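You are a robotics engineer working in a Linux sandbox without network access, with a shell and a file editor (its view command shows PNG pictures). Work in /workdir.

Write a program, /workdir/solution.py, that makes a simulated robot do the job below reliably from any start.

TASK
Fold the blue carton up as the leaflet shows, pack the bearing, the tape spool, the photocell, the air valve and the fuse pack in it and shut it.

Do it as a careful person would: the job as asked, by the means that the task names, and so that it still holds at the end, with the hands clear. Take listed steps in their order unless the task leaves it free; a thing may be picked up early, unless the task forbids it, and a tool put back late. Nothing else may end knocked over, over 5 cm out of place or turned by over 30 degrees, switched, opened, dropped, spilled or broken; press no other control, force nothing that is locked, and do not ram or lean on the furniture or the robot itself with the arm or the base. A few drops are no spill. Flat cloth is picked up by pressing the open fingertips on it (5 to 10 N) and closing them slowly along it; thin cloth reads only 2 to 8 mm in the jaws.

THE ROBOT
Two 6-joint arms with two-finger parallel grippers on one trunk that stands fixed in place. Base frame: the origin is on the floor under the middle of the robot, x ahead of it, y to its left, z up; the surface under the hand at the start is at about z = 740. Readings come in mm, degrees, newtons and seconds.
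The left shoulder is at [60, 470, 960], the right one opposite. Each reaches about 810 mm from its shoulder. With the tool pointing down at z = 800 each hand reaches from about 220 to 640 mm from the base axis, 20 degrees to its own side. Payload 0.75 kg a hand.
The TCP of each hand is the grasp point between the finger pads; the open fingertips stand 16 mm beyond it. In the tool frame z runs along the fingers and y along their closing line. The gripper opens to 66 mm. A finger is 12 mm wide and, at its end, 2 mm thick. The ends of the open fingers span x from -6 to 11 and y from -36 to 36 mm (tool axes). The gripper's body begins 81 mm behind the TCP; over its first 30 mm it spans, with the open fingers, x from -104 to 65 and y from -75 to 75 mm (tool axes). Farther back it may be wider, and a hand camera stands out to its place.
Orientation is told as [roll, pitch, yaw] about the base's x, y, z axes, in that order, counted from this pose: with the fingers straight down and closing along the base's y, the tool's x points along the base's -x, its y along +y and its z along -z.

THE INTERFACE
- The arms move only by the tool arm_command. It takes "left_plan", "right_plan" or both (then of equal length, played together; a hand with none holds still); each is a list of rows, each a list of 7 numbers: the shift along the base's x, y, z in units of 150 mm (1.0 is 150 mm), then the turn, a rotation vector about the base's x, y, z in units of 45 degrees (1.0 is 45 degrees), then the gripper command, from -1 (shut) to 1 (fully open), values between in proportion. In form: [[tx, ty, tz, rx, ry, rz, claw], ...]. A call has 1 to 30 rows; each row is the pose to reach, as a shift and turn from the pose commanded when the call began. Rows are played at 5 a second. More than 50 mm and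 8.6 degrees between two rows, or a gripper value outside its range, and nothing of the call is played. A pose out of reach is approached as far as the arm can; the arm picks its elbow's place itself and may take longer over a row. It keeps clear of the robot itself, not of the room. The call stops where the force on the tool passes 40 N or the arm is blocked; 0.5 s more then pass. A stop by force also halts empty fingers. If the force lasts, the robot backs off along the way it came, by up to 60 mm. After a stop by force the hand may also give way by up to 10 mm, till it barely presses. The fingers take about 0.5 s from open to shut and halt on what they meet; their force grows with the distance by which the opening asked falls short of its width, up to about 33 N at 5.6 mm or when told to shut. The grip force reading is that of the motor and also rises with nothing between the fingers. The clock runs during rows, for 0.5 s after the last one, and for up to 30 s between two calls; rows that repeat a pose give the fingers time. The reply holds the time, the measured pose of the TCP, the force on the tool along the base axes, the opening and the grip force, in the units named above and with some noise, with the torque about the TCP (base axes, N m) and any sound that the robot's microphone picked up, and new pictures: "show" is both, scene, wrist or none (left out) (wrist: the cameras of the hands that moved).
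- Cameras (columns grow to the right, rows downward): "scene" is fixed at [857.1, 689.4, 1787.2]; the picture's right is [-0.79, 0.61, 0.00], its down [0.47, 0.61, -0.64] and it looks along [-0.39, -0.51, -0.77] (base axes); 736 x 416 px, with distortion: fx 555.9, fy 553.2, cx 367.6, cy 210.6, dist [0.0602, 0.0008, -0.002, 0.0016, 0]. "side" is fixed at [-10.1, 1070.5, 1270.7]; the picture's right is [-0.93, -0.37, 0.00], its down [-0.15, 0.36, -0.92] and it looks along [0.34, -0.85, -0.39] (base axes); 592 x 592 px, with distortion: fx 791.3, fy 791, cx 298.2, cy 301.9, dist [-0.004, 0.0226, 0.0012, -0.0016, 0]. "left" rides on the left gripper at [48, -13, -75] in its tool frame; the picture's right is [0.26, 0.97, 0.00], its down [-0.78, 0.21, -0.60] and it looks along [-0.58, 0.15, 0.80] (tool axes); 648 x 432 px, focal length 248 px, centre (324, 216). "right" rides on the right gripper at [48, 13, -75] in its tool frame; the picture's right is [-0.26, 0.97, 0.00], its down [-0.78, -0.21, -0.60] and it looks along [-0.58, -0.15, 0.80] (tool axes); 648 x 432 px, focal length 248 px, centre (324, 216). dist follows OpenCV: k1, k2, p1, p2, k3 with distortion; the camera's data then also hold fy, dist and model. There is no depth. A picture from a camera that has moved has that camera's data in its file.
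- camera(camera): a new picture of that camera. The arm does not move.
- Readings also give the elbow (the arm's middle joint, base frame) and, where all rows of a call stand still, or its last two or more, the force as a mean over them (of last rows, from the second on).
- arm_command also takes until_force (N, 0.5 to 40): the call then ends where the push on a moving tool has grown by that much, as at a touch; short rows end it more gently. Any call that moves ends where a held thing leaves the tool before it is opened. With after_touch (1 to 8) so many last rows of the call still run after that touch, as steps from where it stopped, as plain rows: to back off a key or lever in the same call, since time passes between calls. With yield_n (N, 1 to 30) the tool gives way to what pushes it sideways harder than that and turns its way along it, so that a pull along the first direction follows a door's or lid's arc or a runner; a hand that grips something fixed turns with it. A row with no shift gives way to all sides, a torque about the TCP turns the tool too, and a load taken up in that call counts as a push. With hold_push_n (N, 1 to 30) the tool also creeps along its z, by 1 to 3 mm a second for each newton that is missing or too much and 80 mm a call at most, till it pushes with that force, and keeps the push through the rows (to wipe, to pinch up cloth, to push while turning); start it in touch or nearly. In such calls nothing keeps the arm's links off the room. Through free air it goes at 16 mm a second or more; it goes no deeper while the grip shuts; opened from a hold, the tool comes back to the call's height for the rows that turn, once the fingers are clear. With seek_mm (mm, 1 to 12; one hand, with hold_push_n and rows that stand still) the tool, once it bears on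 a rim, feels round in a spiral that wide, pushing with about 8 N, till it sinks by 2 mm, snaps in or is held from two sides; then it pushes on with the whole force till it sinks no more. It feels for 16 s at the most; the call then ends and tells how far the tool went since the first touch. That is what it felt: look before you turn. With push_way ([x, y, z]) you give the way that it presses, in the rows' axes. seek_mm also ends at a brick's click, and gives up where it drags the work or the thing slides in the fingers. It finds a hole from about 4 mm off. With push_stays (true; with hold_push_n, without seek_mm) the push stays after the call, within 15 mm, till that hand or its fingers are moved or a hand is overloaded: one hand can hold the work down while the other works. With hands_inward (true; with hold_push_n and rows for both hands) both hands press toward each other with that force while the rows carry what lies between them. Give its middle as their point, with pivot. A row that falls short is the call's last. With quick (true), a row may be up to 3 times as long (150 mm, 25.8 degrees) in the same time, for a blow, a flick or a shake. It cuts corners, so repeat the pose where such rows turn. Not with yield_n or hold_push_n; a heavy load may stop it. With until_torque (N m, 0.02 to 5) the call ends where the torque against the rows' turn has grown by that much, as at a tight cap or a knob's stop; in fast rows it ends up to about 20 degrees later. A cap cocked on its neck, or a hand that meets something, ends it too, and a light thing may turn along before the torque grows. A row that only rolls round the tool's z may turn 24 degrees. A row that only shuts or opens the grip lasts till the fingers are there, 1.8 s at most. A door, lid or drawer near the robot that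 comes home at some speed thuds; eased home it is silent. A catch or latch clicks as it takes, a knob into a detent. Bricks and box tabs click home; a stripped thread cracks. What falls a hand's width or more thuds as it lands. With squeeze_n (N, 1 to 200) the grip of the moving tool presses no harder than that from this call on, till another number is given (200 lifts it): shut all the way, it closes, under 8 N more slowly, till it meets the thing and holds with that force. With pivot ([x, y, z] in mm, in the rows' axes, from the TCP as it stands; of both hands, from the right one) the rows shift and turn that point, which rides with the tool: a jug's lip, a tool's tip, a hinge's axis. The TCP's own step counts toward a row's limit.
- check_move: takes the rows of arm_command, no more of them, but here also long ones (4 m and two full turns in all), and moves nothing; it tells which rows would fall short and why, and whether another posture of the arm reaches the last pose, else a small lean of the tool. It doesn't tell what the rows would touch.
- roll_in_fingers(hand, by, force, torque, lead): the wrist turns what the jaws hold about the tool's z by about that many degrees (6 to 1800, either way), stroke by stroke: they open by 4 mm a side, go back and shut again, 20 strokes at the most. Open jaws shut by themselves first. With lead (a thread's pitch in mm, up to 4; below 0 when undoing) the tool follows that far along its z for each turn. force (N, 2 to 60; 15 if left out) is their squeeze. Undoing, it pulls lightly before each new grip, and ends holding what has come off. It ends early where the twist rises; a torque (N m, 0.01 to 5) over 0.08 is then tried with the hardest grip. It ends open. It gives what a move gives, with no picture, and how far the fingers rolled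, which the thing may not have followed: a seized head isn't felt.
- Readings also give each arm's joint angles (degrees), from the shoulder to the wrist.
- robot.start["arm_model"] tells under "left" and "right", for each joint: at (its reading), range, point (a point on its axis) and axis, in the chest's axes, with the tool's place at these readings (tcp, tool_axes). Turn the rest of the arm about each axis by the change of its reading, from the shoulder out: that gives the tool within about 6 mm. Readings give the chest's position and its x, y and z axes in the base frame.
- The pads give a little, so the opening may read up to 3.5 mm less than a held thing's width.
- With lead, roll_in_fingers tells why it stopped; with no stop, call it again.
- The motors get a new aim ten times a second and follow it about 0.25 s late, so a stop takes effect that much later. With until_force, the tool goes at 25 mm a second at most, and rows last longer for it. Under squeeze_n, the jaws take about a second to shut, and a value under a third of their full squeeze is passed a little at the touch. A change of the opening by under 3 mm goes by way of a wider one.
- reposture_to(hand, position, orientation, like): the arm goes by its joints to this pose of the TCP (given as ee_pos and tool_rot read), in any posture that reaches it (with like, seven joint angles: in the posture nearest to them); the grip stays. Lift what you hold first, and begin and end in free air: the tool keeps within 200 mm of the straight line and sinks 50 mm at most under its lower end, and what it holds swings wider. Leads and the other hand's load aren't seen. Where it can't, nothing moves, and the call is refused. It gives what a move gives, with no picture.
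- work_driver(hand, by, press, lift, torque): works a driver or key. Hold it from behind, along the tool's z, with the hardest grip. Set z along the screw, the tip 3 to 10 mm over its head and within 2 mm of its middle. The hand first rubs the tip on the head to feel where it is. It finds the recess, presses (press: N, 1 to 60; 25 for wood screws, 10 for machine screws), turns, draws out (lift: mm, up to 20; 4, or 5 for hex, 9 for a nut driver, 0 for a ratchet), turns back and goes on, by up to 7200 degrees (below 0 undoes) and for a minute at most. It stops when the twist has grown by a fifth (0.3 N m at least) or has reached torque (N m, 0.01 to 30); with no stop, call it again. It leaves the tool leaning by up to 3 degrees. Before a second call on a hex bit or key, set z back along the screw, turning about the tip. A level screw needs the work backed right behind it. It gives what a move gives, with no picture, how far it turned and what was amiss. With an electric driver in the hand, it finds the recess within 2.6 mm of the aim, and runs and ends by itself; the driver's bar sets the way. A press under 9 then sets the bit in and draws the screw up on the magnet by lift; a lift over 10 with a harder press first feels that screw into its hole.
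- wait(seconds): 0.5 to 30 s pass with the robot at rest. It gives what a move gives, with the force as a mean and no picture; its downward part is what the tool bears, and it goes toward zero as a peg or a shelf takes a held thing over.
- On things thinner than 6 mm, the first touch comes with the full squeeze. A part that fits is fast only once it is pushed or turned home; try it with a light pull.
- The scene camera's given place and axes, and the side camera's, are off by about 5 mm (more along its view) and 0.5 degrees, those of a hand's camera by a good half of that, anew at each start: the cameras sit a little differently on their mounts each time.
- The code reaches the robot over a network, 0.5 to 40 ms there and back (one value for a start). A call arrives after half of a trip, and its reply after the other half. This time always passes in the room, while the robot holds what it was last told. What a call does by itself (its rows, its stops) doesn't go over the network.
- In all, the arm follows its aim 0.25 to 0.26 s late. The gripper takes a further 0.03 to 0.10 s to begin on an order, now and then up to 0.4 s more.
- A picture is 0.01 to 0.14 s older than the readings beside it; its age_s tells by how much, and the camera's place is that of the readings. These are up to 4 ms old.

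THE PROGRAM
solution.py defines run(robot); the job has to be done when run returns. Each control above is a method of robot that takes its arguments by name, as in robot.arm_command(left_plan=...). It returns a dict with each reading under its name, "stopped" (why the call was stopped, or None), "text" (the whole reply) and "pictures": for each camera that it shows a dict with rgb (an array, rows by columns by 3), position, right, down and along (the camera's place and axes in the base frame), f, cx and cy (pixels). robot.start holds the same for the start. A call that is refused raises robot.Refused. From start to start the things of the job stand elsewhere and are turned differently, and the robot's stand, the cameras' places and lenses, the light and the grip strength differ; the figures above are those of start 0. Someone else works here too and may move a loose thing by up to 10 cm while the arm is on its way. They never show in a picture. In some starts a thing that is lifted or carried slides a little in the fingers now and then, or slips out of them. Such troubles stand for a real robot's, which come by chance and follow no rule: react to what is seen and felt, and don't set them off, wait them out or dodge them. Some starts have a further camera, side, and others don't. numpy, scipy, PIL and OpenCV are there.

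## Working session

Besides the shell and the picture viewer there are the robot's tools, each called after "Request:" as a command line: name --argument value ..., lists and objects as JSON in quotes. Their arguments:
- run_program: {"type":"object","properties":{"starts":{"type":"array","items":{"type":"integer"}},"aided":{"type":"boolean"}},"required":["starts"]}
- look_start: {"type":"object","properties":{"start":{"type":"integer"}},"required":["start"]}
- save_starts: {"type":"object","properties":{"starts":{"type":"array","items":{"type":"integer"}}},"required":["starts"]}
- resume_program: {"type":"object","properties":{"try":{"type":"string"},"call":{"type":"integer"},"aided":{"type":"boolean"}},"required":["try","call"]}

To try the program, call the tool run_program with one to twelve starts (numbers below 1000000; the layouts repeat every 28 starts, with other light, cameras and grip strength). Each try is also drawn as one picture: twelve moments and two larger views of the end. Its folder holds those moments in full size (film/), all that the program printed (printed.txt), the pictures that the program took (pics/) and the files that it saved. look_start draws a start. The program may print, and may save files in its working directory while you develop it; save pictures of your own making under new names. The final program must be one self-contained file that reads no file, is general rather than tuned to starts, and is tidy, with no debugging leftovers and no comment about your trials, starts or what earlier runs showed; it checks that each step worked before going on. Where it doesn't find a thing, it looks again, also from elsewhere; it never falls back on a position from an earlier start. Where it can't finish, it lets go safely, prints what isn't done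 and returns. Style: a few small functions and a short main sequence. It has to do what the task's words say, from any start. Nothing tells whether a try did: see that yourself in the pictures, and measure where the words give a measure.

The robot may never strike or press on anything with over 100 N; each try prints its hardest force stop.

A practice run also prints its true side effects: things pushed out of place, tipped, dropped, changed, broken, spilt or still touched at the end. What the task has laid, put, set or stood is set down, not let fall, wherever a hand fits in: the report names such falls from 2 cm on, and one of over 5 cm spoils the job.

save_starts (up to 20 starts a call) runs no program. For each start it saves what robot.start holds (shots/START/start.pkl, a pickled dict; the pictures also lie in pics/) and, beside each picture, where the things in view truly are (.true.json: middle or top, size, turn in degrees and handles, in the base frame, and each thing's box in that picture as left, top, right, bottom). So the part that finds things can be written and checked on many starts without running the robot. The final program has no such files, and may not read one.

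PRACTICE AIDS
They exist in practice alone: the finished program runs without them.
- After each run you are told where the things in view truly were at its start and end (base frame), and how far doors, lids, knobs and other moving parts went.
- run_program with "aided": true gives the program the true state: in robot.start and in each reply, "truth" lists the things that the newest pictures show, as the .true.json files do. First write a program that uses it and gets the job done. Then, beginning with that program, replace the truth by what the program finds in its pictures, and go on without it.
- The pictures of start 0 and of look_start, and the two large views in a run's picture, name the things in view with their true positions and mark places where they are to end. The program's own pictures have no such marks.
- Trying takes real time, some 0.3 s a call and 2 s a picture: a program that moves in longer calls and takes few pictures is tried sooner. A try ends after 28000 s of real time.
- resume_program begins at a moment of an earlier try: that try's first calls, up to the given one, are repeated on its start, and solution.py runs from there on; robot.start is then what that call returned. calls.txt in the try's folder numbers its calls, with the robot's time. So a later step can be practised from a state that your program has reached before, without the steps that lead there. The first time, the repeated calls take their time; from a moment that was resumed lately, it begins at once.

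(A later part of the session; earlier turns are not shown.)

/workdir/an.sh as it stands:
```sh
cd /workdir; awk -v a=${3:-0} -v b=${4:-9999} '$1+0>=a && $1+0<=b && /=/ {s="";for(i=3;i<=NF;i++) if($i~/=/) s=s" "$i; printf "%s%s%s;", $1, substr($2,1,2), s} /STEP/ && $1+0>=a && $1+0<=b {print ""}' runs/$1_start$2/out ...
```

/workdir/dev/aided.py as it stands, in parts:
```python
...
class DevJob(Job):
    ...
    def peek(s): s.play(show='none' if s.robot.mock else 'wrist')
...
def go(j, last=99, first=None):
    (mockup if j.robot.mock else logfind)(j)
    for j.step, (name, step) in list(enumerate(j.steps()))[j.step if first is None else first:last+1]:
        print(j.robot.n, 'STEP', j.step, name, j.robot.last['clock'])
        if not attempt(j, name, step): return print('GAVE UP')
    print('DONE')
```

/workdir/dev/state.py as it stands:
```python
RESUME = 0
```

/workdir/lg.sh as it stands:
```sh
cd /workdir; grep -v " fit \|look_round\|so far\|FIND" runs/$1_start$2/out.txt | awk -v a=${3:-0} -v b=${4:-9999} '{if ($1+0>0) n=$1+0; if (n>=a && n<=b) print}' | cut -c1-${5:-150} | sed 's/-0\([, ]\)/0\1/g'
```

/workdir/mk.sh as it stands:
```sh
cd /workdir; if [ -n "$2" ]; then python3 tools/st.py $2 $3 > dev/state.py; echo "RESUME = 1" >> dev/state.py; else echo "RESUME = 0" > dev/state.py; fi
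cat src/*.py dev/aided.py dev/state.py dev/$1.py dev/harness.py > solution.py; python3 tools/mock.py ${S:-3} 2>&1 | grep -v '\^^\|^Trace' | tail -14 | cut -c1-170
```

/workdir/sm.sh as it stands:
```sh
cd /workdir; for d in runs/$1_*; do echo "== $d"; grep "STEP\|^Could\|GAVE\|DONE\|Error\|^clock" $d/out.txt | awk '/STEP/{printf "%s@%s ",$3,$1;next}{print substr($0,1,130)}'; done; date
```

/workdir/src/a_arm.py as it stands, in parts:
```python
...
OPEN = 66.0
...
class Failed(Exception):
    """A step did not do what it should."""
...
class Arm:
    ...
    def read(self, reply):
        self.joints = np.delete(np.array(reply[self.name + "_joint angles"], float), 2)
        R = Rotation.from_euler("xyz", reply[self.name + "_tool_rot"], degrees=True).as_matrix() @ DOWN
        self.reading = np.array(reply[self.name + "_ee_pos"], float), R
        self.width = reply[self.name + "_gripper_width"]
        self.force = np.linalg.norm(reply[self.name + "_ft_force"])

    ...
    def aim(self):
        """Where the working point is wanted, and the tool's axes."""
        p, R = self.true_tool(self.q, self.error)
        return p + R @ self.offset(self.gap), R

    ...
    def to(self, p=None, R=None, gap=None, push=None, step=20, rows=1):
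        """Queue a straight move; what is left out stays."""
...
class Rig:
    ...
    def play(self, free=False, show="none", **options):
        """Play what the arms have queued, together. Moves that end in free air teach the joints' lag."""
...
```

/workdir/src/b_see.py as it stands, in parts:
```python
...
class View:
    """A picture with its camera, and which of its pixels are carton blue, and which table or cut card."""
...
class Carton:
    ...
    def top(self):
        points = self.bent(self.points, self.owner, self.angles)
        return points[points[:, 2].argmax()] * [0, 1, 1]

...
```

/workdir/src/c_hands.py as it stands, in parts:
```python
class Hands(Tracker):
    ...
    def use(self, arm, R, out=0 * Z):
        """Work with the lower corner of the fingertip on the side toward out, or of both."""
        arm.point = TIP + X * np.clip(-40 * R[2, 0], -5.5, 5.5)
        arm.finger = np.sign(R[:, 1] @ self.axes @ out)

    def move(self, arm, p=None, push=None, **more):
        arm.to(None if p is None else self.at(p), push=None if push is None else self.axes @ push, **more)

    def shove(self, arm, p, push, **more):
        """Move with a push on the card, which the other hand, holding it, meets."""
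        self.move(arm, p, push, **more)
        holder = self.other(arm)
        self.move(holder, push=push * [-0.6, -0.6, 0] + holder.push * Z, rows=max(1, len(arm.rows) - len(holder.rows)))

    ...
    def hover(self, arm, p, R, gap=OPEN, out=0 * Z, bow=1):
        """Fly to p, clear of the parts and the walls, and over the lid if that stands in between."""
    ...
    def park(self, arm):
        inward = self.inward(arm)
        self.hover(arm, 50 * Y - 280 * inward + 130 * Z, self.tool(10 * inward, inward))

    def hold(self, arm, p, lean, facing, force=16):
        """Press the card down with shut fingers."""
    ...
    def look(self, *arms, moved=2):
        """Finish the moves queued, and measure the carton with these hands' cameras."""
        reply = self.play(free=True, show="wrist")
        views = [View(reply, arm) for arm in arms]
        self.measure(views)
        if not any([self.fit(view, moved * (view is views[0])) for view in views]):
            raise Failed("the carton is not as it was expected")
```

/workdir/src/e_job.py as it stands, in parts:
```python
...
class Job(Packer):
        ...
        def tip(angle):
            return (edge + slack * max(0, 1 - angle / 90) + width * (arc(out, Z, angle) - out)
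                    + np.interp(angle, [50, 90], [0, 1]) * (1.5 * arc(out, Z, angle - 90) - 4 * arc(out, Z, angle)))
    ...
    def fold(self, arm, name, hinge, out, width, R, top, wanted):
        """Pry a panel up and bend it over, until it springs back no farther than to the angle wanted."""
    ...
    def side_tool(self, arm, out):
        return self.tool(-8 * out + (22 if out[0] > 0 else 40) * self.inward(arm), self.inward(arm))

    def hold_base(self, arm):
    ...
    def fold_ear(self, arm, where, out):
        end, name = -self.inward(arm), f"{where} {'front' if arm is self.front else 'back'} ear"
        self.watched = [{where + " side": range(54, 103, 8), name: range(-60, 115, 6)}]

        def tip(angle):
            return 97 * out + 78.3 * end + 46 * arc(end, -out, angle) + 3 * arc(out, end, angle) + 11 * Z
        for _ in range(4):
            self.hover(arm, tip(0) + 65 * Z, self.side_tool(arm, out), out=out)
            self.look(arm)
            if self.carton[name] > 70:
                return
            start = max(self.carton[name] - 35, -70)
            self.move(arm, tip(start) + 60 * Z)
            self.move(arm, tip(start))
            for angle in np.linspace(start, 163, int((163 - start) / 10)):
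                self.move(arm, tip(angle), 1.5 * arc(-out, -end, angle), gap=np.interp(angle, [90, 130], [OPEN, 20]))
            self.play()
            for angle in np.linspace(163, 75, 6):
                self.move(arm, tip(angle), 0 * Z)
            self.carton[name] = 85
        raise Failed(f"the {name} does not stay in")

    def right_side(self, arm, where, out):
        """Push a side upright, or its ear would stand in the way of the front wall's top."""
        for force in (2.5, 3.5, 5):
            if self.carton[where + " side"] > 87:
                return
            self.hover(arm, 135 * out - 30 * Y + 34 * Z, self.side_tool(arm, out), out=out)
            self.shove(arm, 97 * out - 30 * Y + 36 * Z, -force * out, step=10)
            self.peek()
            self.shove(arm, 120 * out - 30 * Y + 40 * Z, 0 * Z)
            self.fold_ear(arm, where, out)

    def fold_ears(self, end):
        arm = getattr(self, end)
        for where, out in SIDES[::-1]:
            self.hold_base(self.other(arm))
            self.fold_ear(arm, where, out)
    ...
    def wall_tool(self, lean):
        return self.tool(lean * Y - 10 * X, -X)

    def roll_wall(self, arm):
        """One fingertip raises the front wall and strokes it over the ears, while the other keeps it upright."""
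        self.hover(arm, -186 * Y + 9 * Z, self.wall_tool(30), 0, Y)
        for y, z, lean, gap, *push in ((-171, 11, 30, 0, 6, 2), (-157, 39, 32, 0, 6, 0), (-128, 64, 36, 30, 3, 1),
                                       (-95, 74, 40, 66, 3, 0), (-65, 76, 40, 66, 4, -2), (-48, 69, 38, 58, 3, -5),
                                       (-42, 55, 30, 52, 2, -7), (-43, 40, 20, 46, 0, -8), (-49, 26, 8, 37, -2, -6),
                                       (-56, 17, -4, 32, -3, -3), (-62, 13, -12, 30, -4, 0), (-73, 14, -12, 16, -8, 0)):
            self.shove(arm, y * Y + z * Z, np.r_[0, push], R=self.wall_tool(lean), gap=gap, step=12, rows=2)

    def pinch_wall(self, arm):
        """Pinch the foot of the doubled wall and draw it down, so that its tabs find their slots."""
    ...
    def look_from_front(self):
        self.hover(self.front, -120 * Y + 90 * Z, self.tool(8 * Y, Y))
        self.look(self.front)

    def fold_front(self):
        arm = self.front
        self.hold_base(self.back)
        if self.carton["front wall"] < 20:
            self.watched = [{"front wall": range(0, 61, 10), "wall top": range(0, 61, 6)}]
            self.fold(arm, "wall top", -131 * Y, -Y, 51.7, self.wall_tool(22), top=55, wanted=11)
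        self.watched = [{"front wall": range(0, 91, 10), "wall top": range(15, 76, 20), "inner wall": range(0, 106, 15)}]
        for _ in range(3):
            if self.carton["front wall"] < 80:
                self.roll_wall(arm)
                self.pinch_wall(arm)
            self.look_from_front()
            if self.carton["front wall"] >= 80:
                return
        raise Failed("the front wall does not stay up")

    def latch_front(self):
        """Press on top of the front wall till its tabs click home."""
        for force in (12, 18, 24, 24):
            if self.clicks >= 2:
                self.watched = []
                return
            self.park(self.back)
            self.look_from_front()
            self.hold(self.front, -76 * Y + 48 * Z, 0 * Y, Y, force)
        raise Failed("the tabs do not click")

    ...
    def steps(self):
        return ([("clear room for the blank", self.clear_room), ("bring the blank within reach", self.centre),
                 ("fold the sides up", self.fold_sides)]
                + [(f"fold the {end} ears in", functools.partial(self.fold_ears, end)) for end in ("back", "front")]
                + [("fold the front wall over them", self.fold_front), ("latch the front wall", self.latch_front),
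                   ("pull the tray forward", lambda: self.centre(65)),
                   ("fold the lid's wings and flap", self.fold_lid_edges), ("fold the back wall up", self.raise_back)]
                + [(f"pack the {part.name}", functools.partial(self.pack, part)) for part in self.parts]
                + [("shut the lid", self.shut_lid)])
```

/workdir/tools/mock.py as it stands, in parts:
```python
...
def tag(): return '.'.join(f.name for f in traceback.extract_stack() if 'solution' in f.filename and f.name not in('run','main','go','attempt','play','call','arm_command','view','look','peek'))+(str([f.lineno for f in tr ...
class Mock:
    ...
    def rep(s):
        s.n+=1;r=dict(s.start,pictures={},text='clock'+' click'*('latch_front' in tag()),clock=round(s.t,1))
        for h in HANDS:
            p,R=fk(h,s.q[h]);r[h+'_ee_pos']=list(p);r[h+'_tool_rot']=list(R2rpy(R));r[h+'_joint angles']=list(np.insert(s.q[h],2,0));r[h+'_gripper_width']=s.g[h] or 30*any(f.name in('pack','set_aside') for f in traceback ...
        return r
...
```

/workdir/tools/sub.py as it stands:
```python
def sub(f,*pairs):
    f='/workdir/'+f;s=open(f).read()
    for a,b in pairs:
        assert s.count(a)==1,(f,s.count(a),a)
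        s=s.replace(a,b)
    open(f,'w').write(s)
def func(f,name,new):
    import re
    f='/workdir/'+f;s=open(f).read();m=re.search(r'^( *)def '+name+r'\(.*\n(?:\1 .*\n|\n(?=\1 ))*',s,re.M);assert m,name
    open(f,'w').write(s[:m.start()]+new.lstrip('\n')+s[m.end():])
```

```bash
cd /workdir && python3 - <<'E'
exec(open('tools/sub.py').read())
sub('src/c_hands.py',("""        reply = self.play(free=True, show="wrist")
        views = [View(reply, arm) for arm in arms]""","""        for arm in arms:
            if not arm.rows:
                arm.to()
        reply = self.play(free=True, show="wrist")
        views = [View(reply, arm) for arm in arms]"""))
E
S=3 sh mk.sh all
```

```text
ok 169 calls 476 s
  fold_sides.fold.sweep.touch right limit (17, [32, 64, 49, 45, 57, -76])
  fold_lid_edges.fold.sweep.touch right limit (16, [41, 23, 136, 111, 21, -159])
  fold_lid_edges.fold.sweep right limit (16, [40, 23, 136, 110, 21, -158])
  pack.put right limit (13, [58, 65, 39, -18, 65, -114])
```

Request:
run_program --starts '[29,30,32,33]' --aided true

```text
start 29: the program ran to its end; ended at 440 s after 129 calls; force stops 1, the hardest at 40 N; side effects: none; picture: runs/069_start29/film.png
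truly, at the start (base frame, mm): blue carton middle [382.0, -70.0, 741.0], turned -166.0 degrees; bearing middle [324.0, 228.0, 749.0], turned 43.0 degrees; blue carton inside top [383.0, -72.0, 743.0], turned -166.0 degrees; tape spool middle [611.0, 108.0, 749.0], turned 43.0 degrees; photocell middle [422.0, 236.0, 749.0], turned 140.0 degrees; air valve middle [491.0, -444.0, 750.0], turned -60.0 degrees; fuse pack middle [595.0, -356.0, 749.0], turned -17.0 degrees; blue carton lid middle [433.0, -270.0, 741.0], turned to 0.0 degrees (shut 90.0, open 0.0); blue carton right lid wing middle [326.0, -300.0, 741.0], turned to 0.0 degrees (shut 90.0, open 0.0); blue carton back wall middle [408.0, -173.0, 741.0], turned to -0.0 degrees (shut 90.0, open 0.0); blue carton inner wall middle [343.0, 85.0, 741.0], turned to 0.0 degrees (shut 90.0, open 0.0); blue carton lid flap middle [456.0, -363.0, 741.0], turned to 0.0 degrees (shut 90.0, open 0.0); blue carton wall top middle [350.0, 59.0, 741.0], turned to -0.0 degrees (shut 90.0, open 0.0); blue carton right back ear middle [291.0, -202.0, 741.0], turned to 0.0 degrees (shut 90.0, open 0.0); blue carton front wall middle [356.0, 32.0, 741.0], turned to -0.0 degrees (shut 90.0, open 0.0); blue carton left lid wing middle [541.0, -246.0, 741.0], turned to 0.0 degrees (shut 90.0, open 0.0)
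truly, at the end (base frame, mm): blue carton middle [404.0, 13.0, 741.0], turned 179.0 degrees; bearing middle [332.0, 264.0, 749.0], turned 42.0 degrees; blue carton inside top [404.0, 12.0, 743.0], turned 179.0 degrees; tape spool middle [611.0, 108.0, 749.0], turned 43.0 degrees; photocell middle [432.0, 283.0, 749.0], turned 140.0 degrees; air valve middle [491.0, -444.0, 750.0], turned -60.0 degrees; fuse pack middle [595.0, -356.0, 749.0], turned -17.0 degrees; blue carton inner wall middle [406.0, 108.0, 798.0], turned to 65.3 degrees (shut 90.0, open 0.0); blue carton wall top middle [406.0, 127.0, 782.0], turned to 30.2 degrees (shut 90.0, open 0.0); blue carton front wall middle [406.0, 111.0, 760.0], turned to 49.5 degrees (shut 90.0, open 0.0); blue carton left front ear middle [482.0, 92.0, 773.0], turned to 85.8 degrees (shut 90.0, open 0.0); blue carton right front ear middle [331.0, 93.0, 772.0], turned to 91.2 degrees (shut 90.0, open 0.0); blue carton left back ear middle [480.0, -68.0, 773.0], turned to 87.2 degrees (shut 90.0, open 0.0); blue carton right back ear middle [325.0, -63.0, 772.0], turned to 89.6 degrees (shut 90.0, open 0.0); blue carton back wall middle [401.0, -93.0, 742.0], turned to 0.1 degrees (shut 90.0, open 0.0); blue carton left side middle [508.0, 11.0, 764.0], turned to 72.0 degrees (shut 90.0, open 0.0)
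truly, parts that move: blue carton lid turns from 90 (shut) to 0 (open) degrees: 0 at the start, -0.2 to 0.1 on the way, -0.2 at the end; blue carton right lid wing turns from 90 (shut) to 0 (open) degrees: 0 at the start, 0 to 0 on the way, 0 at the end; blue carton back wall turns from 90 (shut) to 0 (open) degrees: -0 at the start, -0.2 to 0.5 on the way, 0.1 at the end; blue carton inner wall turns from 90 (shut) to 0 (open) degrees: 0 at the start, -0.1 to 118.4 on the way, 65.3 at the end; blue carton lid flap turns from 90 (shut) to 0 (open) degrees: 0 at the start, 0 to 0 on the way, 0 at the end; blue carton wall top turns from 90 (shut) to 0 (open) degrees: -0 at the start, -0.3 to 75.5 on the way, 30.2 at the end; blue carton right back ear turns from 90 (shut) to 0 (open) degrees: 0 at the start, -78.4 to 172 on the way, 89.6 at the end; blue carton front wall turns from 90 (shut) to 0 (open) degrees: -0 at the start, -0 to 90.5 on the way, 49.5 at the end

start 30: the program ran to its end; ended at 486 s after 135 calls; force stops 0; side effects: none; picture: runs/069_start30/film.png
truly, at the start (base frame, mm): blue carton middle [472.0, -19.0, 741.0], turned 176.0 degrees; bearing middle [397.0, 380.0, 749.0], turned 101.0 degrees; blue carton inside top [472.0, -21.0, 743.0], turned 176.0 degrees; tape spool middle [360.0, 251.0, 749.0], turned -11.0 degrees; photocell middle [446.0, 300.0, 749.0], turned 140.0 degrees; air valve middle [291.0, -270.0, 750.0], turned 82.0 degrees; fuse pack middle [600.0, -373.0, 749.0], turned -105.0 degrees; blue carton right back ear middle [344.0, -115.0, 741.0], turned to 0.0 degrees (shut 90.0, open 0.0); blue carton right lid wing middle [347.0, -220.0, 741.0], turned to 0.0 degrees (shut 90.0,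 open 0.0); blue carton right side middle [351.0, -10.0, 741.0], turned to 0.0 degrees (shut 90.0, open 0.0); blue carton back wall middle [464.0, -124.0, 741.0], turned to -0.0 degrees (shut 90.0, open 0.0); blue carton right front ear middle [359.0, 97.0, 741.0], turned to -0.0 degrees (shut 90.0, open 0.0); blue carton lid middle [457.0, -225.0, 741.0], turned to 0.0 degrees (shut 90.0, open 0.0); blue carton inner wall middle [483.0, 141.0, 741.0], turned to 0.0 degrees (shut 90.0, open 0.0); blue carton wall top middle [481.0, 114.0, 741.0], turned to -0.0 degrees (shut 90.0, open 0.0); blue carton front wall middle [479.0, 87.0, 741.0], turned to -0.0 degrees (shut 90.0, open 0.0)
truly, at the end (base frame, mm): blue carton middle [404.0, 15.0, 741.0], turned 179.0 degrees; bearing middle [397.0, 380.0, 749.0], turned 101.0 degrees; blue carton inside top [404.0, 13.0, 743.0], turned 179.0 degrees; tape spool middle [360.0, 251.0, 749.0], turned -11.0 degrees; photocell middle [446.0, 300.0, 749.0], turned 140.0 degrees; air valve middle [331.0, -398.0, 750.0], turned 81.0 degrees; fuse pack middle [600.0, -373.0, 749.0], turned -105.0 degrees; blue carton inner wall middle [406.0, 110.0, 799.0], turned to 65.0 degrees (shut 90.0, open 0.0); blue carton wall top middle [407.0, 128.0, 782.0], turned to 28.3 degrees (shut 90.0, open 0.0); blue carton front wall middle [406.0, 112.0, 760.0], turned to 50.0 degrees (shut 90.0, open 0.0); blue carton left front ear middle [482.0, 93.0, 773.0], turned to 85.7 degrees (shut 90.0, open 0.0); blue carton left back ear middle [481.0, -66.0, 773.0], turned to 87.8 degrees (shut 90.0, open 0.0); blue carton right back ear middle [326.0, -62.0, 772.0], turned to 90.6 degrees (shut 90.0, open 0.0); blue carton right front ear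 middle [331.0, 94.0, 772.0], turned to 90.5 degrees (shut 90.0, open 0.0); blue carton back wall middle [402.0, -91.0, 742.0], turned to 0.1 degrees (shut 90.0, open 0.0); blue carton right side middle [301.0, 17.0, 765.0], turned to 74.6 degrees (shut 90.0, open 0.0)
truly, parts that move: blue carton right back ear turns from 90 (shut) to 0 (open) degrees: 0 at the start, -78.8 to 172 on the way, 90.6 at the end; blue carton right lid wing turns from 90 (shut) to 0 (open) degrees: 0 at the start, 0 to 0 on the way, 0 at the end; blue carton right side turns from 90 (shut) to 0 (open) degrees: 0 at the start, 0 to 161.3 on the way, 74.6 at the end; blue carton back wall turns from 90 (shut) to 0 (open) degrees: -0 at the start, -0 to 0.5 on the way, 0.1 at the end; blue carton right front ear turns from 90 (shut) to 0 (open) degrees: -0 at the start, -78.9 to 170.4 on the way, 90.5 at the end; blue carton lid turns from 90 (shut) to 0 (open) degrees: 0 at the start, -0.2 to 0 on the way, -0 at the end; blue carton inner wall turns from 90 (shut) to 0 (open) degrees: 0 at the start, -0.2 to 114.8 on the way, 65 at the end; blue carton wall top turns from 90 (shut) to 0 (open) degrees: -0 at the start, -0.3 to 77 on the way, 28.3 at the end

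start 32: the program ran to its end; ended at 64 s after 22 calls; force stops 0; side effects: none; picture: runs/069_start32/film.png
truly, at the start (base frame, mm): blue carton middle [401.0, 98.0, 741.0], turned 163.0 degrees; bearing middle [708.0, 277.0, 749.0], turned -125.0 degrees; blue carton inside top [400.0, 96.0, 743.0], turned 163.0 degrees; tape spool middle [293.0, 454.0, 749.0], turned -105.0 degrees; photocell middle [347.0, 334.0, 749.0], turned -14.0 degrees; air valve middle [329.0, -356.0, 750.0], turned -23.0 degrees; fuse pack middle [429.0, -330.0, 749.0], turned 23.0 degrees; blue carton lid middle [339.0, -99.0, 741.0], turned to 0.0 degrees (shut 90.0, open 0.0); blue carton right front ear middle [317.0, 236.0, 741.0], turned to -0.0 degrees (shut 90.0, open 0.0); blue carton lid flap middle [311.0, -191.0, 741.0], turned to 0.0 degrees (shut 90.0, open 0.0); blue carton back wall middle [369.0, -3.0, 741.0], turned to -0.0 degrees (shut 90.0, open 0.0); blue carton right lid wing middle [233.0, -70.0, 741.0], turned to 0.0 degrees (shut 90.0, open 0.0); blue carton inner wall middle [448.0, 250.0, 741.0], turned to 0.0 degrees (shut 90.0, open 0.0); blue carton wall top middle [440.0, 225.0, 741.0], turned to -0.0 degrees (shut 90.0, open 0.0); blue carton left lid wing middle [444.0, -135.0, 741.0], turned to 0.0 degrees (shut 90.0, open 0.0); blue carton front wall middle [432.0, 199.0, 741.0], turned to -0.0 degrees (shut 90.0, open 0.0)
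truly, at the end (base frame, mm): blue carton middle [401.0, 98.0, 741.0], turned 163.0 degrees; blue carton inside top [400.0, 96.0, 743.0], turned 163.0 degrees; tape spool middle [293.0, 454.0, 749.0], turned -105.0 degrees; photocell middle [347.0, 334.0, 749.0], turned -14.0 degrees; air valve middle [329.0, -356.0, 750.0], turned -23.0 degrees; fuse pack middle [429.0, -330.0, 749.0], turned 23.0 degrees; blue carton right side middle [285.0, 133.0, 741.0], turned to 0.0 degrees (shut 90.0, open 0.0); blue carton front wall middle [432.0, 199.0, 741.0], turned to -0.0 degrees (shut 90.0, open 0.0); blue carton right front ear middle [317.0, 236.0, 741.0], turned to -0.0 degrees (shut 90.0, open 0.0); blue carton lid flap middle [311.0, -191.0, 741.0], turned to 0.0 degrees (shut 90.0, open 0.0); blue carton wall top middle [440.0, 225.0, 741.0], turned to -0.0 degrees (shut 90.0, open 0.0); blue carton inner wall middle [448.0, 250.0, 741.0], turned to 0.0 degrees (shut 90.0, open 0.0); blue carton right back ear middle [254.0, 33.0, 741.0], turned to 0.0 degrees (shut 90.0, open 0.0); blue carton back wall middle [369.0, -3.0, 741.0], turned to -0.0 degrees (shut 90.0, open 0.0); blue carton left side middle [516.0, 62.0, 741.0], turned to 0.0 degrees (shut 90.0, open 0.0); blue carton left lid wing middle [444.0, -135.0, 741.0], turned to 0.0 degrees (shut 90.0, open 0.0)
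truly, parts that move: blue carton lid turns from 90 (shut) to 0 (open) degrees: 0 at the start, 0 to 0 on the way, 0 at the end; blue carton right front ear turns from 90 (shut) to 0 (open) degrees: -0 at the start, -0 to -0 on the way, -0 at the end; blue carton lid flap turns from 90 (shut) to 0 (open) degrees: 0 at the start, 0 to 0 on the way, 0 at the end; blue carton back wall turns from 90 (shut) to 0 (open) degrees: -0 at the start, -0 to -0 on the way, -0 at the end; blue carton right lid wing turns from 90 (shut) to 0 (open) degrees: 0 at the start, 0 to 0 on the way, 0 at the end; blue carton inner wall turns from 90 (shut) to 0 (open) degrees: 0 at the start, 0 to 0 on the way, 0 at the end; blue carton wall top turns from 90 (shut) to 0 (open) degrees: -0 at the start, -0 to -0 on the way, -0 at the end; blue carton left lid wing turns from 90 (shut) to 0 (open) degrees: 0 at the start, 0 to 0 on the way, 0 at the end

start 33: the program ran to its end; ended at 570 s after 155 calls; force stops 0; side effects: none; picture: runs/069_start33/film.png
truly, at the start (base frame, mm): blue carton middle [385.0, 78.0, 741.0], turned 147.0 degrees; bearing middle [342.0, 374.0, 749.0], turned -149.0 degrees; blue carton inside top [384.0, 77.0, 743.0], turned 147.0 degrees; tape spool middle [549.0, 392.0, 749.0], turned 70.0 degrees; photocell middle [337.0, 493.0, 749.0], turned 39.0 degrees; air valve middle [487.0, -238.0, 750.0], turned 108.0 degrees; fuse pack middle [607.0, -321.0, 749.0], turned 77.0 degrees; blue carton back wall middle [327.0, -10.0, 741.0], turned to -0.0 degrees (shut 90.0, open 0.0); blue carton right front ear middle [343.0, 234.0, 741.0], turned to -0.0 degrees (shut 90.0, open 0.0); blue carton left back ear middle [428.0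, -76.0, 741.0], turned to 0.0 degrees (shut 90.0, open 0.0); blue carton lid middle [272.0, -94.0, 741.0], turned to 0.0 degrees (shut 90.0, open 0.0); blue carton right side middle [284.0, 144.0, 741.0], turned to 0.0 degrees (shut 90.0, open 0.0); blue carton left lid wing middle [363.0, -158.0, 741.0], turned to 0.0 degrees (shut 90.0, open 0.0); blue carton front wall middle [443.0, 167.0, 741.0], turned to -0.0 degrees (shut 90.0, open 0.0); blue carton wall top middle [458.0, 189.0, 741.0], turned to -0.0 degrees (shut 90.0, open 0.0); blue carton inner wall middle [473.0, 212.0, 741.0], turned to 0.0 degrees (shut 90.0, open 0.0)
truly, at the end (base frame, mm): blue carton middle [408.0, 23.0, 741.0], turned -179.0 degrees; bearing middle [342.0, 374.0, 749.0], turned -149.0 degrees; blue carton inside top [408.0, 22.0, 743.0], turned -179.0 degrees; tape spool middle [549.0, 392.0, 749.0], turned 70.0 degrees; photocell middle [337.0, 493.0, 749.0], turned 39.0 degrees; air valve middle [483.0, -397.0, 750.0], turned 109.0 degrees; fuse pack middle [607.0, -321.0, 749.0], turned 77.0 degrees; blue carton inner wall middle [406.0, 118.0, 799.0], turned to 67.7 degrees (shut 90.0, open 0.0); blue carton wall top middle [406.0, 137.0, 782.0], turned to 26.4 degrees (shut 90.0, open 0.0); blue carton front wall middle [406.0, 120.0, 760.0], turned to 50.0 degrees (shut 90.0, open 0.0); blue carton right front ear middle [334.0, 100.0, 771.0], turned to 90.9 degrees (shut 90.0, open 0.0); blue carton left front ear middle [483.0, 105.0, 773.0], turned to 85.4 degrees (shut 90.0, open 0.0); blue carton right back ear middle [334.0, -58.0, 770.0], turned to 85.2 degrees (shut 90.0, open 0.0); blue carton left back ear middle [488.0, -56.0, 773.0], turned to 84.2 degrees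 (shut 90.0, open 0.0); blue carton back wall middle [410.0, -82.0, 742.0], turned to 0.1 degrees (shut 90.0, open 0.0); blue carton right side middle [307.0, 22.0, 765.0], turned to 78.7 degrees (shut 90.0, open 0.0)
truly, parts that move: blue carton back wall turns from 90 (shut) to 0 (open) degrees: -0 at the start, -0 to 0.6 on the way, 0.1 at the end; blue carton right front ear turns from 90 (shut) to 0 (open) degrees: -0 at the start, -78.2 to 172 on the way, 90.9 at the end; blue carton left back ear turns from 90 (shut) to 0 (open) degrees: 0 at the start, -60.5 to 172 on the way, 84.2 at the end; blue carton lid turns from 90 (shut) to 0 (open) degrees: 0 at the start, -0.2 to 0 on the way, -0 at the end; blue carton right side turns from 90 (shut) to 0 (open) degrees: 0 at the start, 0 to 160.9 on the way, 78.7 at the end; blue carton left lid wing turns from 90 (shut) to 0 (open) degrees: 0 at the start, 0 to 0 on the way, 0 at the end; blue carton front wall turns from 90 (shut) to 0 (open) degrees: -0 at the start, -0 to 90.5 on the way, 50 at the end; blue carton wall top turns from 90 (shut) to 0 (open) degrees: -0 at the start, -0.3 to 69.7 on the way, 26.4 at the end
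```

```bash
cd /workdir && sh sm.sh 069; for s in 29 30 33; do n=$(grep "STEP 5" runs/069_start$s/out.txt | cut -d' ' -f1); echo == $s; sh an.sh 069 $s $((n-4)) $((n+24)); done; sh lg.sh 069 30 $(grep "STEP 5" runs/069_start30/out.txt | cut -d' ' -f1) | head -32; sh lg.sh 066 3 | head -20
```

```text
== runs/069_start29
0@0 1@18 2@22 3@56 4@62 5@85 Could not fold the front wall over them: stopped in row 23 (left hand): the force on the tool passed its limit at 40 N (the readin
Could not fold the front wall over them: the front wall does not stay up
GAVE UP
clock 440.0
== runs/069_start30
0@0 1@15 2@19 3@53 4@65 5@88 Could not fold the front wall over them: the front wall does not stay up
Could not fold the front wall over them: the front wall does not stay up
GAVE UP
clock 486.1
== runs/069_start32
0@0 Could not clear room for the blank: the bearing is not to be seen
Could not clear room for the blank: the bearing is not to be seen
GAVE UP
clock 64.0
== runs/069_start33
0@0 1@13 2@17 3@54 4@60 Could not fold the front ears in: the near front ear does not stay in
5@108 Could not fold the front wall over them: the front wall does not stay up
Could not fold the front wall over them: the front wall does not stay up
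GAVE UP
clock 570.2
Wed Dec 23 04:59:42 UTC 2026
== 29
81fo rfe=95 rs=75;83fo rfe=98;84ri rs=92;
88pu rs=90;99sw iw=18 wt=35;100fo iw=2 wt=13;102pi wt=61 iw=118 fw=90 lfe=90 rfe=90 rs=92;107lo iw=62 wt=41 fw=48 lfe=86;
== 30
84fo rfe=96 rs=75;85ri rs=92;88fo rfe=98 rs=75;
96sw iw=29 wt=28;97fo iw=9 wt=9;99pi iw=115 fw=90 wt=65 lfe=90 rfe=90 rs=92;100lo iw=65 wt=38 fw=51 ls=88;103pi fw=64 iw=96 wt=22 ls=92;104lo iw=65 wt=28 fw=51 ls=90 lfe=88;107pi fw=62 iw=91 wt=24;108lo iw=65 wt=28 fw=51;
== 33
106fo rs=74;107ri rs=92;
116sw iw=30 wt=25;117fo iw=10 wt=7;119pi iw=119 fw=90 wt=60 lfe=90 rfe=90;120lo iw=68 wt=34 fw=51 ls=88;123pi fw=66 iw=97 wt=20;124lo iw=68 wt=26 fw=50 ls=90 lfe=87;127pi fw=63 iw=91 wt=22;128lo iw=68 wt=27 fw=50;
88 fold_ear l 101,-124,76 e 1,1,0 F 0,1,4 w66/0 rfe=98 rs=75
88 FIT l ok (225, 216) pose 398,11,181 err -2,-1,0 wob 0,0,0 ns 77/75 nfe 100/98
88 STEP 5 fold the front wall over them 274.6
89 fold l 1,-189,73 e 1,0,1 F 1,-1,3 w66/0
89 FIT l ok (134, 132) pose 399,11,180 err -1,-1,-1 wob 0,0,0 fw -1/0 wt -1/0
90 touch l 0,-190,1 e 0,-1,0 F 2,-2,13 w66/0
91 sweep r -1,38,4 e -2,-2,0 F 1,9,19 w0/18 l 1,-181,2 e 1,1,0 F 6,-17,5 w66/0
92 sweep r -1,38,4 e -1,-3,0 F -1,4,16 w0/19 l 14,-143,43 e 14,17,-1 F -1,1,-5 w62/0 [400, 13, 741, -179, 0]
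93 fold r -1,38,4 e -1,-3,0 F 0,0,17 w0/19 l -1,-188,72 e -1,1,0 F 0,1,3 w66/0
93 FIT l ok (136, 135) pose 399,12,181 err -1,-1,0 wob 0,0,0 fw -1/0 wt -1/-0
94 touch l 1,-189,1 e 1,0,0 F 2,0,13 w65/0
95 sweep r -1,39,4 e -1,-2,0 F 1,11,18 w0/19 l 3,-181,1 e 3,2,0 F 7,-18,6 w66/0
96 sweep r -1,39,4 e -2,-2,0 F -1,4,17 w0/19 l 3,-159,44 e 2,1,0 F 1,-8,1 w63/2 [400, 12, 741, -179, 0] iw=29 wt=28
97 fold r -1,39,4 e -1,-2,0 F -1,-1,15 w0/19 l 0,-188,72 e 0,1,0 F 0,0,3 w66/0 iw=9 wt=9
97 FIT l ok (136, 135) pose 399,10,181 err -1,-2,0 wob 0,0,0 fw -2/0 wt 18/9
98 pinch_wall r -2,39,4 e  F -1,1,16 w0/19 l -1,-63,34 e  F 6,-7,13 w47/1
99 pinch_wall r -2,39,4 e -3,-1,0 F 2,2,18 w0/19 l -3,-78,17 e -3,0,4 F -6,7,0 w8/19 [402, 11, 741, 180, 0] iw=115 fw=90 wt=65 lfe=90 rfe=90 rs=92
100 look_from_front l 0,-119,90 e 0,1,0 F 5,-6,1 w66/0 iw=65 wt=38 fw=51 ls=88
100 FIT l ok (107, 94) pose 402,11,180 err 0,0,0 wob 0,0,-1 fw 51/51 wt 72/38 iw 28/65
101 pinch_wall r 0,39,3 e  F 0,2,19 w0/19 l 4,-136,54 e  F 0,0,-6 w23/0
102 pinch_wall r 0,39,3 e  F -2,-3,17 w0/20 l 2,-79,14 e  F -2,9,2 w40/24
103 pinch_wall r 0,39,3 e -3,-2,0 F 1,2,18 w0/19 l 2,-81,13 e 2,-3,0 F -3,5,-1 w40/24 [402, 12, 741, 180, 0] fw=64 iw=96 wt=22 ls=92
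104 look_from_front l 0,-119,91 e 0,1,1 F 4,-3,1 w66/0 iw=65 wt=28 fw=51 ls=90 lfe=88
104 FIT l ok (117, 105) pose 401,12,180 err -1,0,0 wob 0,0,0 fw 50/51 wt 57/28 iw 34/65
105 pinch_wall r 0,40,4 e  F 0,3,18 w0/19 l 5,-136,54 e  F 0,0,-5 w22/0
106 pinch_wall r -1,40,4 e  F -2,-3,17 w0/19 l 1,-82,12 e  F -5,10,-3 w40/22
107 pinch_wall r -1,40,4 e -3,-2,0 F 3,2,18 w0/19 l 0,-82,12 e 0,-4,-1 F -5,6,-4 w39/21 [403, 12, 741, 180, 0] fw=62 iw=91 wt=24
108 look_from_front l 0,-120,90 e 0,0,0 F 6,-6,2 w66/0 iw=65 wt=28 fw=51
108 FIT l ok (112, 109) pose 402,12,179 err -1,0,-1 wob 0,0,0 fw 50/51 wt 58/28 iw 33/65
Could not fold the front wall over them: the front wall does not stay up
109 let_go l 1,-119,120 e 0,1,0 F -1,1,-4 w66/0
110 let_go r 0,42,120 e 1,1,0 F 1,0,-5 w66/0
78 STEP 5 fold the front wall over them 227.7
79 fold l 1,-188,72 e 1,1,0 F 6,-4,2 w66/0 iw=1 wt=13
79 FIT l ok (133, 132) pose 404,13,178 err 7,1,0 wob 0,0,0 fw 0/1 wt 1/13
80 touch l -1,-188,1 e -1,1,0 F 4,-2,11 w66/0
81 sweep r -1,39,4 e -1,-2,0 F -1,8,14 w0/23 l 10,-164,4 e 10,19,2 F 4,-6,2 w66/0
82 sweep r -1,39,4 e -1,-3,-1 F 1,6,16 w0/24 l 21,-138,37 e 17,15,-7 F 1,-2,-8 w62/1 iw=9 wt=27 fw=25
83 fold r -1,39,4 e -1,-3,0 F -2,-3,15 w0/23 l -1,-187,74 e -1,1,2 F 1,0,2 w66/0 iw=3 wt=15 fw=8
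83 FIT l ok (140, 139) pose 404,13,178 err 7,1,0 wob 0,0,0 fw 7/8 wt 4/15
84 pinch_wall r -1,39,4 e  F -2,-1,16 w0/23 l 5,-63,26 e  F 2,0,6 w47/2
85 pinch_wall r -2,40,4 e -2,-2,0 F -2,-1,17 w0/23 l 0,-77,18 e 0,1,5 F -1,2,5 w8/22 [399, 11, 741, 177, 0] iw=104 fw=90 wt=76 lfe=90 rfe=90
86 look_from_front l -1,-121,90 e -1,-1,0 F 6,-6,1 w66/0 iw=102
86 FIT l ok (232, 199) pose 405,14,177 err 6,3,0 wob 0,0,0 fw 91/90 wt 75/76 iw 105/102
86 STEP 6 latch the front wall 258.3
87 look_from_front r 0,331,131 e 0,1,1 F 0,0,2 w66/0 l -1,-119,90 e -1,1,0 F 5,-4,1 w66/0 [398, 10, 741, 177, 0]
87 FIT l ok (298, 278) pose 405,13,177 err 7,3,0 wob 0,0,0 fw 90/90 wt 75/76 iw 105/102
88 hold l 1,-77,92 e 1,-1,-1 F 5,-6,-1 w0/26
89 hold l 0,-76,52 e 0,0,0 F 3,-4,18 w0/26
89    !! heard: click, click
89 STEP 7 pull the tray forward 268.6
90 pull r 0,331,130 e 0,1,0 F -1,0,-2 w66/0
```

```bash
cd /workdir && grep -n -A14 "def hand_parts" dev/kin.py; cat dev/i1.py dev/i2.py; sh lg.sh 069 33 60 96 130 | grep -v "^[0-9]* hold\|touch" | cut -c1-140 | sed 's/r -\?[0-9],[34][0-9],[0-9] e [-0-9,]* F [-0-9,]* w0\/[0-9]* \?//' | head -50
```

```text
66:def hand_parts(h, g):
67-    f = np.vstack([box((-1.5,9.5),(0,2),(16,)), box((-26,20),(0,22),(-48,)), box((-26,26),(0,22),(-57,))]); c = box((-20,20),(0,28),(-57,-81))
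68-    d405 = box((-22,22),(-22,22),(-14,14))@rot('y', 25).T+[-84,0,-114]
69-    return [(k+[0,g/2,0])*[1,s,1] for k in (f, c) for s in (1,-1)]+[box((-22,22),(-75,75),(-81,-100)), box((32,65),np.array([-16,16])-13*SIDE[h],(-68,-100)), d405, box((-60,30),(-25,25),(-95,-140)), box((-30,30),(-30,30),(-140,-220))]
def main(j):
    if j.robot.mock: mockup(j)
    arm = j.front
    j.move(arm, R=j.wall_tool(0), rows=3); j.peek()
    for f in (6, 12, 18, 24):
        j.move(arm, push=-f*Z, rows=3); j.peek()
    j.move(arm, push=0*Z)
    arm.to(gap=40, rows=3); j.peek()
    j.rise(arm); j.peek()
TRIES = 1
def main(j): go(j, first=10)
60 fold_ear r 100,125,78 e 0,1,2 F -1,2,3 w66/0 rbe=90 rs=83
60 FIT r ok (210, 205) pose 396,13,179 err 3,-3,-1 wob 0,0,0 ns 83/83 nbe 88/90
60 STEP 4 fold the front ears in 164.0
64 fold_ear l -100,-124,76 e 0,0,0 F 6,-4,2 w66/0
64 FIT l ok (132, 123) pose 396,13,179 err 3,-3,-1 wob 0,0,0 fs 83/82 ffe -33/-34
65 fold_ear l -82,-37,13 e -1,-2,2 F 8,-4,2 w19/0
66 fold_ear l -99,-125,76 e 1,0,0 F 6,-3,2 w66/0 lfe=85 ls=72
66 FIT l ok (115, 109) pose 395,13,180 err 2,-3,0 wob 0,0,0 fs 72/72 ffe 84/85
67 right_side l -96,-28,36 e 1,2,0 F -13,8,-6 w66/0 [393, 17, 741, -180, 0] ls=92
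68 fold_ear l -100,-124,76 e 0,0,0 F 0,0,2 w66/0 ls=90
68 FIT l ok (147, 136) pose 396,14,180 err 3,-3,0 wob 0,0,0 fs 92/90 ffe 86/85
69 fold_ear l 99,-124,78 e -1,0,2 F -1,0,3 w66/0
69 FIT l ok (222, 206) pose 395,14,180 err 2,-3,0 wob 0,0,0 ns 84/83 nfe -41/-40
70 fold_ear l 82,-35,11 e 1,0,0 F -4,5,-2 w19/0
71 fold_ear l 99,-124,76 e -1,0,0 F 1,-2,2 w66/0 [394, 17, 741, -180, 0] rfe=88 rs=74
71 FIT l ok (214, 204) pose 394,14,180 err 0,-3,0 wob 0,0,0 ns 77/74 nfe 89/88
72 right_side l 96,-30,36 e -1,0,0 F 7,-6,2 w66/0 rs=92
73 fold_ear l 100,-124,77 e 0,0,1 F 3,-1,3 w66/0 [394, 18, 741, -180, 0]
73 FIT l ok (256, 247) pose 395,14,180 err 1,-4,0 wob 0,0,0 ns 92/92 nfe 0/88
74 fold_ear l 83,-35,10 e 2,0,-1 F -6,5,-4 w20/0
75 fold_ear l 100,-124,78 e 0,1,2 F -2,0,3 w66/0 rfe=93 rs=74
75 FIT l ok (216, 202) pose 394,14,180 err 0,-4,0 wob 0,0,0 ns 77/74 nfe 94/93
76 right_side l 96,-30,37 e -1,0,1 F 7,-7,3 w66/0 rs=92
77 fold_ear l 101,-124,77 e 1,1,1 F 2,-2,1 w66/0
77 FIT l ok (238, 246) pose 395,14,180 err 1,-4,0 wob 0,0,0 ns 92/92 nfe 0/93
78 fold_ear l 90,-35,9 e 9,0,-2 F 1,-1,-3 w20/0
79 fold_ear l 99,-124,76 e -1,0,0 F -2,0,2 w66/0 [400, 8, 741, -173, 0] rfe=94 rs=74
79 FIT l ok (112, 61) pose 393,13,182 err -7,5,-5 wob 0,0,0 ns 89/74 nfe -1/94
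80 fold_ear l 83,-35,10 e 2,0,-1 F -3,3,-1 w20/0
81 fold_ear l 99,-125,77 e -1,-1,1 F 0,-1,2 w66/0 rfe=97
81 FIT l ok (138, 95) pose 392,11,184 err -8,3,-3 wob 0,0,0 ns 86/74 nfe 4/97
82 fold_ear l 83,-35,12 e 3,1,1 F 2,-4,1 w20/0
83 fold_ear l 99,-124,76 e -1,0,0 F 1,-2,3 w66/0 [400, 9, 741, -172, 0] rfe=98
83 FIT l ok (190, 169) pose 399,6,187 err -1,-3,-1 wob -1,1,0 ns 76/74 nfe 6/98
84 fold_ear l 82,-35,11 e 1,0,0 F 2,-5,3 w20/0
Could not fold the front ears in: the near front ear does not stay in
85 let_go l 81,-35,120 e -1,0,-1 F -1,0,-4 w66/0
86 let_go r -3,39,122 e -2,1,1 F 0,0,-6 w66/0
95 pull r 0,329,131 e 0,-1,1 F -1,-1,3 w66/0
96 pull l 98,-19,27 e 1,1,2 F -1,0,4 w2/28
```

```bash
cd /workdir && python3 - <<'E'
exec(open('tools/sub.py').read())
func('src/e_job.py','right_side','''
    def right_side(self, arm, where, out):
        """Push a side upright, or its ear would stand in the way of the front wall's top."""
        self.watched = [{where + " side": range(60, 97, 4)}]
        for force in (2.5, 3.5, 5):
            if self.carton[where + " side"] > 87:
                return
            self.hover(arm, 135 * out - 30 * Y + 34 * Z, self.side_tool(arm, out), out=out)
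            self.shove(arm, 97 * out - 30 * Y + 36 * Z, -force * out, step=10)
            self.peek()
            self.shove(arm, 120 * out - 30 * Y + 40 * Z, 0 * Z)
            self.hover(arm, 70 * out - 124 * Y + 76 * Z, self.side_tool(arm, out), out=out, bow=0)
            self.carton[where + " side"] = 90
            self.look(arm)
''')
sub('src/e_job.py',("tip(0) + 65 * Z, self.side_tool","tip(0) - 30 * out + 65 * Z, self.side_tool"),
("""("fold the front wall over them", self.fold_front), ("latch the front wall", self.latch_front),
""","""("fold the front wall over them", self.fold_front),
"""))
func('src/e_job.py','roll_wall','''
    def roll_wall(self, arm):
        """One fingertip raises the front wall and strokes it over the ears, while the other keeps it upright."""
        self.hover(arm, -30 * X - 186 * Y + 9 * Z, self.wall_tool(30), 0, Y)
        for y, z, lean, gap, *push in ((-171, 11, 30, 0, 6, 2), (-157, 39, 32, 0, 6, 0), (-128, 66, 38, 30, 3, 1),
                                       (-95, 81, 44, 66, 3, 0), (-64, 82, 44, 62, 4, -2), (-50, 71, 40, 49, 3, -5),
                                       (-47, 55, 30, 45, 2, -7), (-47, 40, 20, 41, 0, -8), (-51, 27, 8, 35, -2, -6),
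                                       (-57, 18, -4, 31, -3, -3), (-62, 14, -12, 30, -4, 0), (-73, 14, -12, 16, -8, 0)):
            self.shove(arm, [-30, y, z], np.r_[0, push], R=self.wall_tool(lean), gap=gap, step=12, rows=2)
''')
func('src/e_job.py','pinch_wall','''
    def latch_wall(self):
        """One hand pinches the foot of the doubled wall, and the other presses its top till the tabs click home."""
        front, back = self.front, self.back
        self.use(front, front.aim()[1])
        for lean, push in ((-10, -8 * Y), (-4, -4 * Y), (0, 0 * Y)):
            self.shove(front, [-30, -78, 14], push, R=self.wall_tool(lean), gap=0, rows=4)
        self.peek()
        if front.width < 16:
            self.carton["front wall"], self.carton["wall top"], self.carton["inner wall"] = 90, 90, 90
            self.hold(back, np.array([65, -77, 48]), -25 * X - 15 * Y, -Y, 12)
            for force in (18, 24):
                if self.clicks < 2:
                    self.move(back, push=-force * Z, rows=3)
                    self.peek()
        front.to(gap=OPEN, rows=3)
        self.peek()
        self.park(back)
        self.play(free=True)
''')
func('src/e_job.py','fold_front','''
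    def fold_front(self):
        for _ in range(3):
            if self.clicks >= 2:
                self.watched = []
                return
            self.hold_base(self.back)
            if self.carton["front wall"] < 20:
                self.watched = [{"front wall": range(0, 61, 10), "wall top": range(0, 61, 6)}]
                self.fold(self.front, "wall top", -131 * Y, -Y, 51.7, self.wall_tool(22), top=55, wanted=11)
            self.watched = [{"front wall": range(0, 91, 10), "wall top": range(10, 91, 20), "inner wall": range(0, 91, 15)}]
            self.roll_wall(self.front)
            self.latch_wall()
            self.look_from_front()
        raise Failed("the tabs do not click home")
''')
func('src/e_job.py','latch_front','')
sub('src/e_job.py',("home\")\n\n\n","home\")\n\n"))
sub('tools/mock.py',("'latch_front' in tag()","'latch_wall.hold' in tag()"))
E
cat > dev/i3.py <<'E'
TRIES = 1
def main(j): go(j, 5)
E
S=2 sh mk.sh i3 069_start30 85;  S=20 sh mk.sh i3
```

```text
ok 97 calls 44 s
  fold_front.latch_wall.hold hands (0, (8, 4))
  fold_front.latch_wall hands (0, (4, 1))
ok 72 calls 189 s
  fold_sides.fold.sweep.touch left limit (17, [32, 64, 49, 45, 57, -76])
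  fold_front.latch_wall.hold hands (0, (4, 8))
  fold_front.latch_wall hands (0, (0, 4))
```

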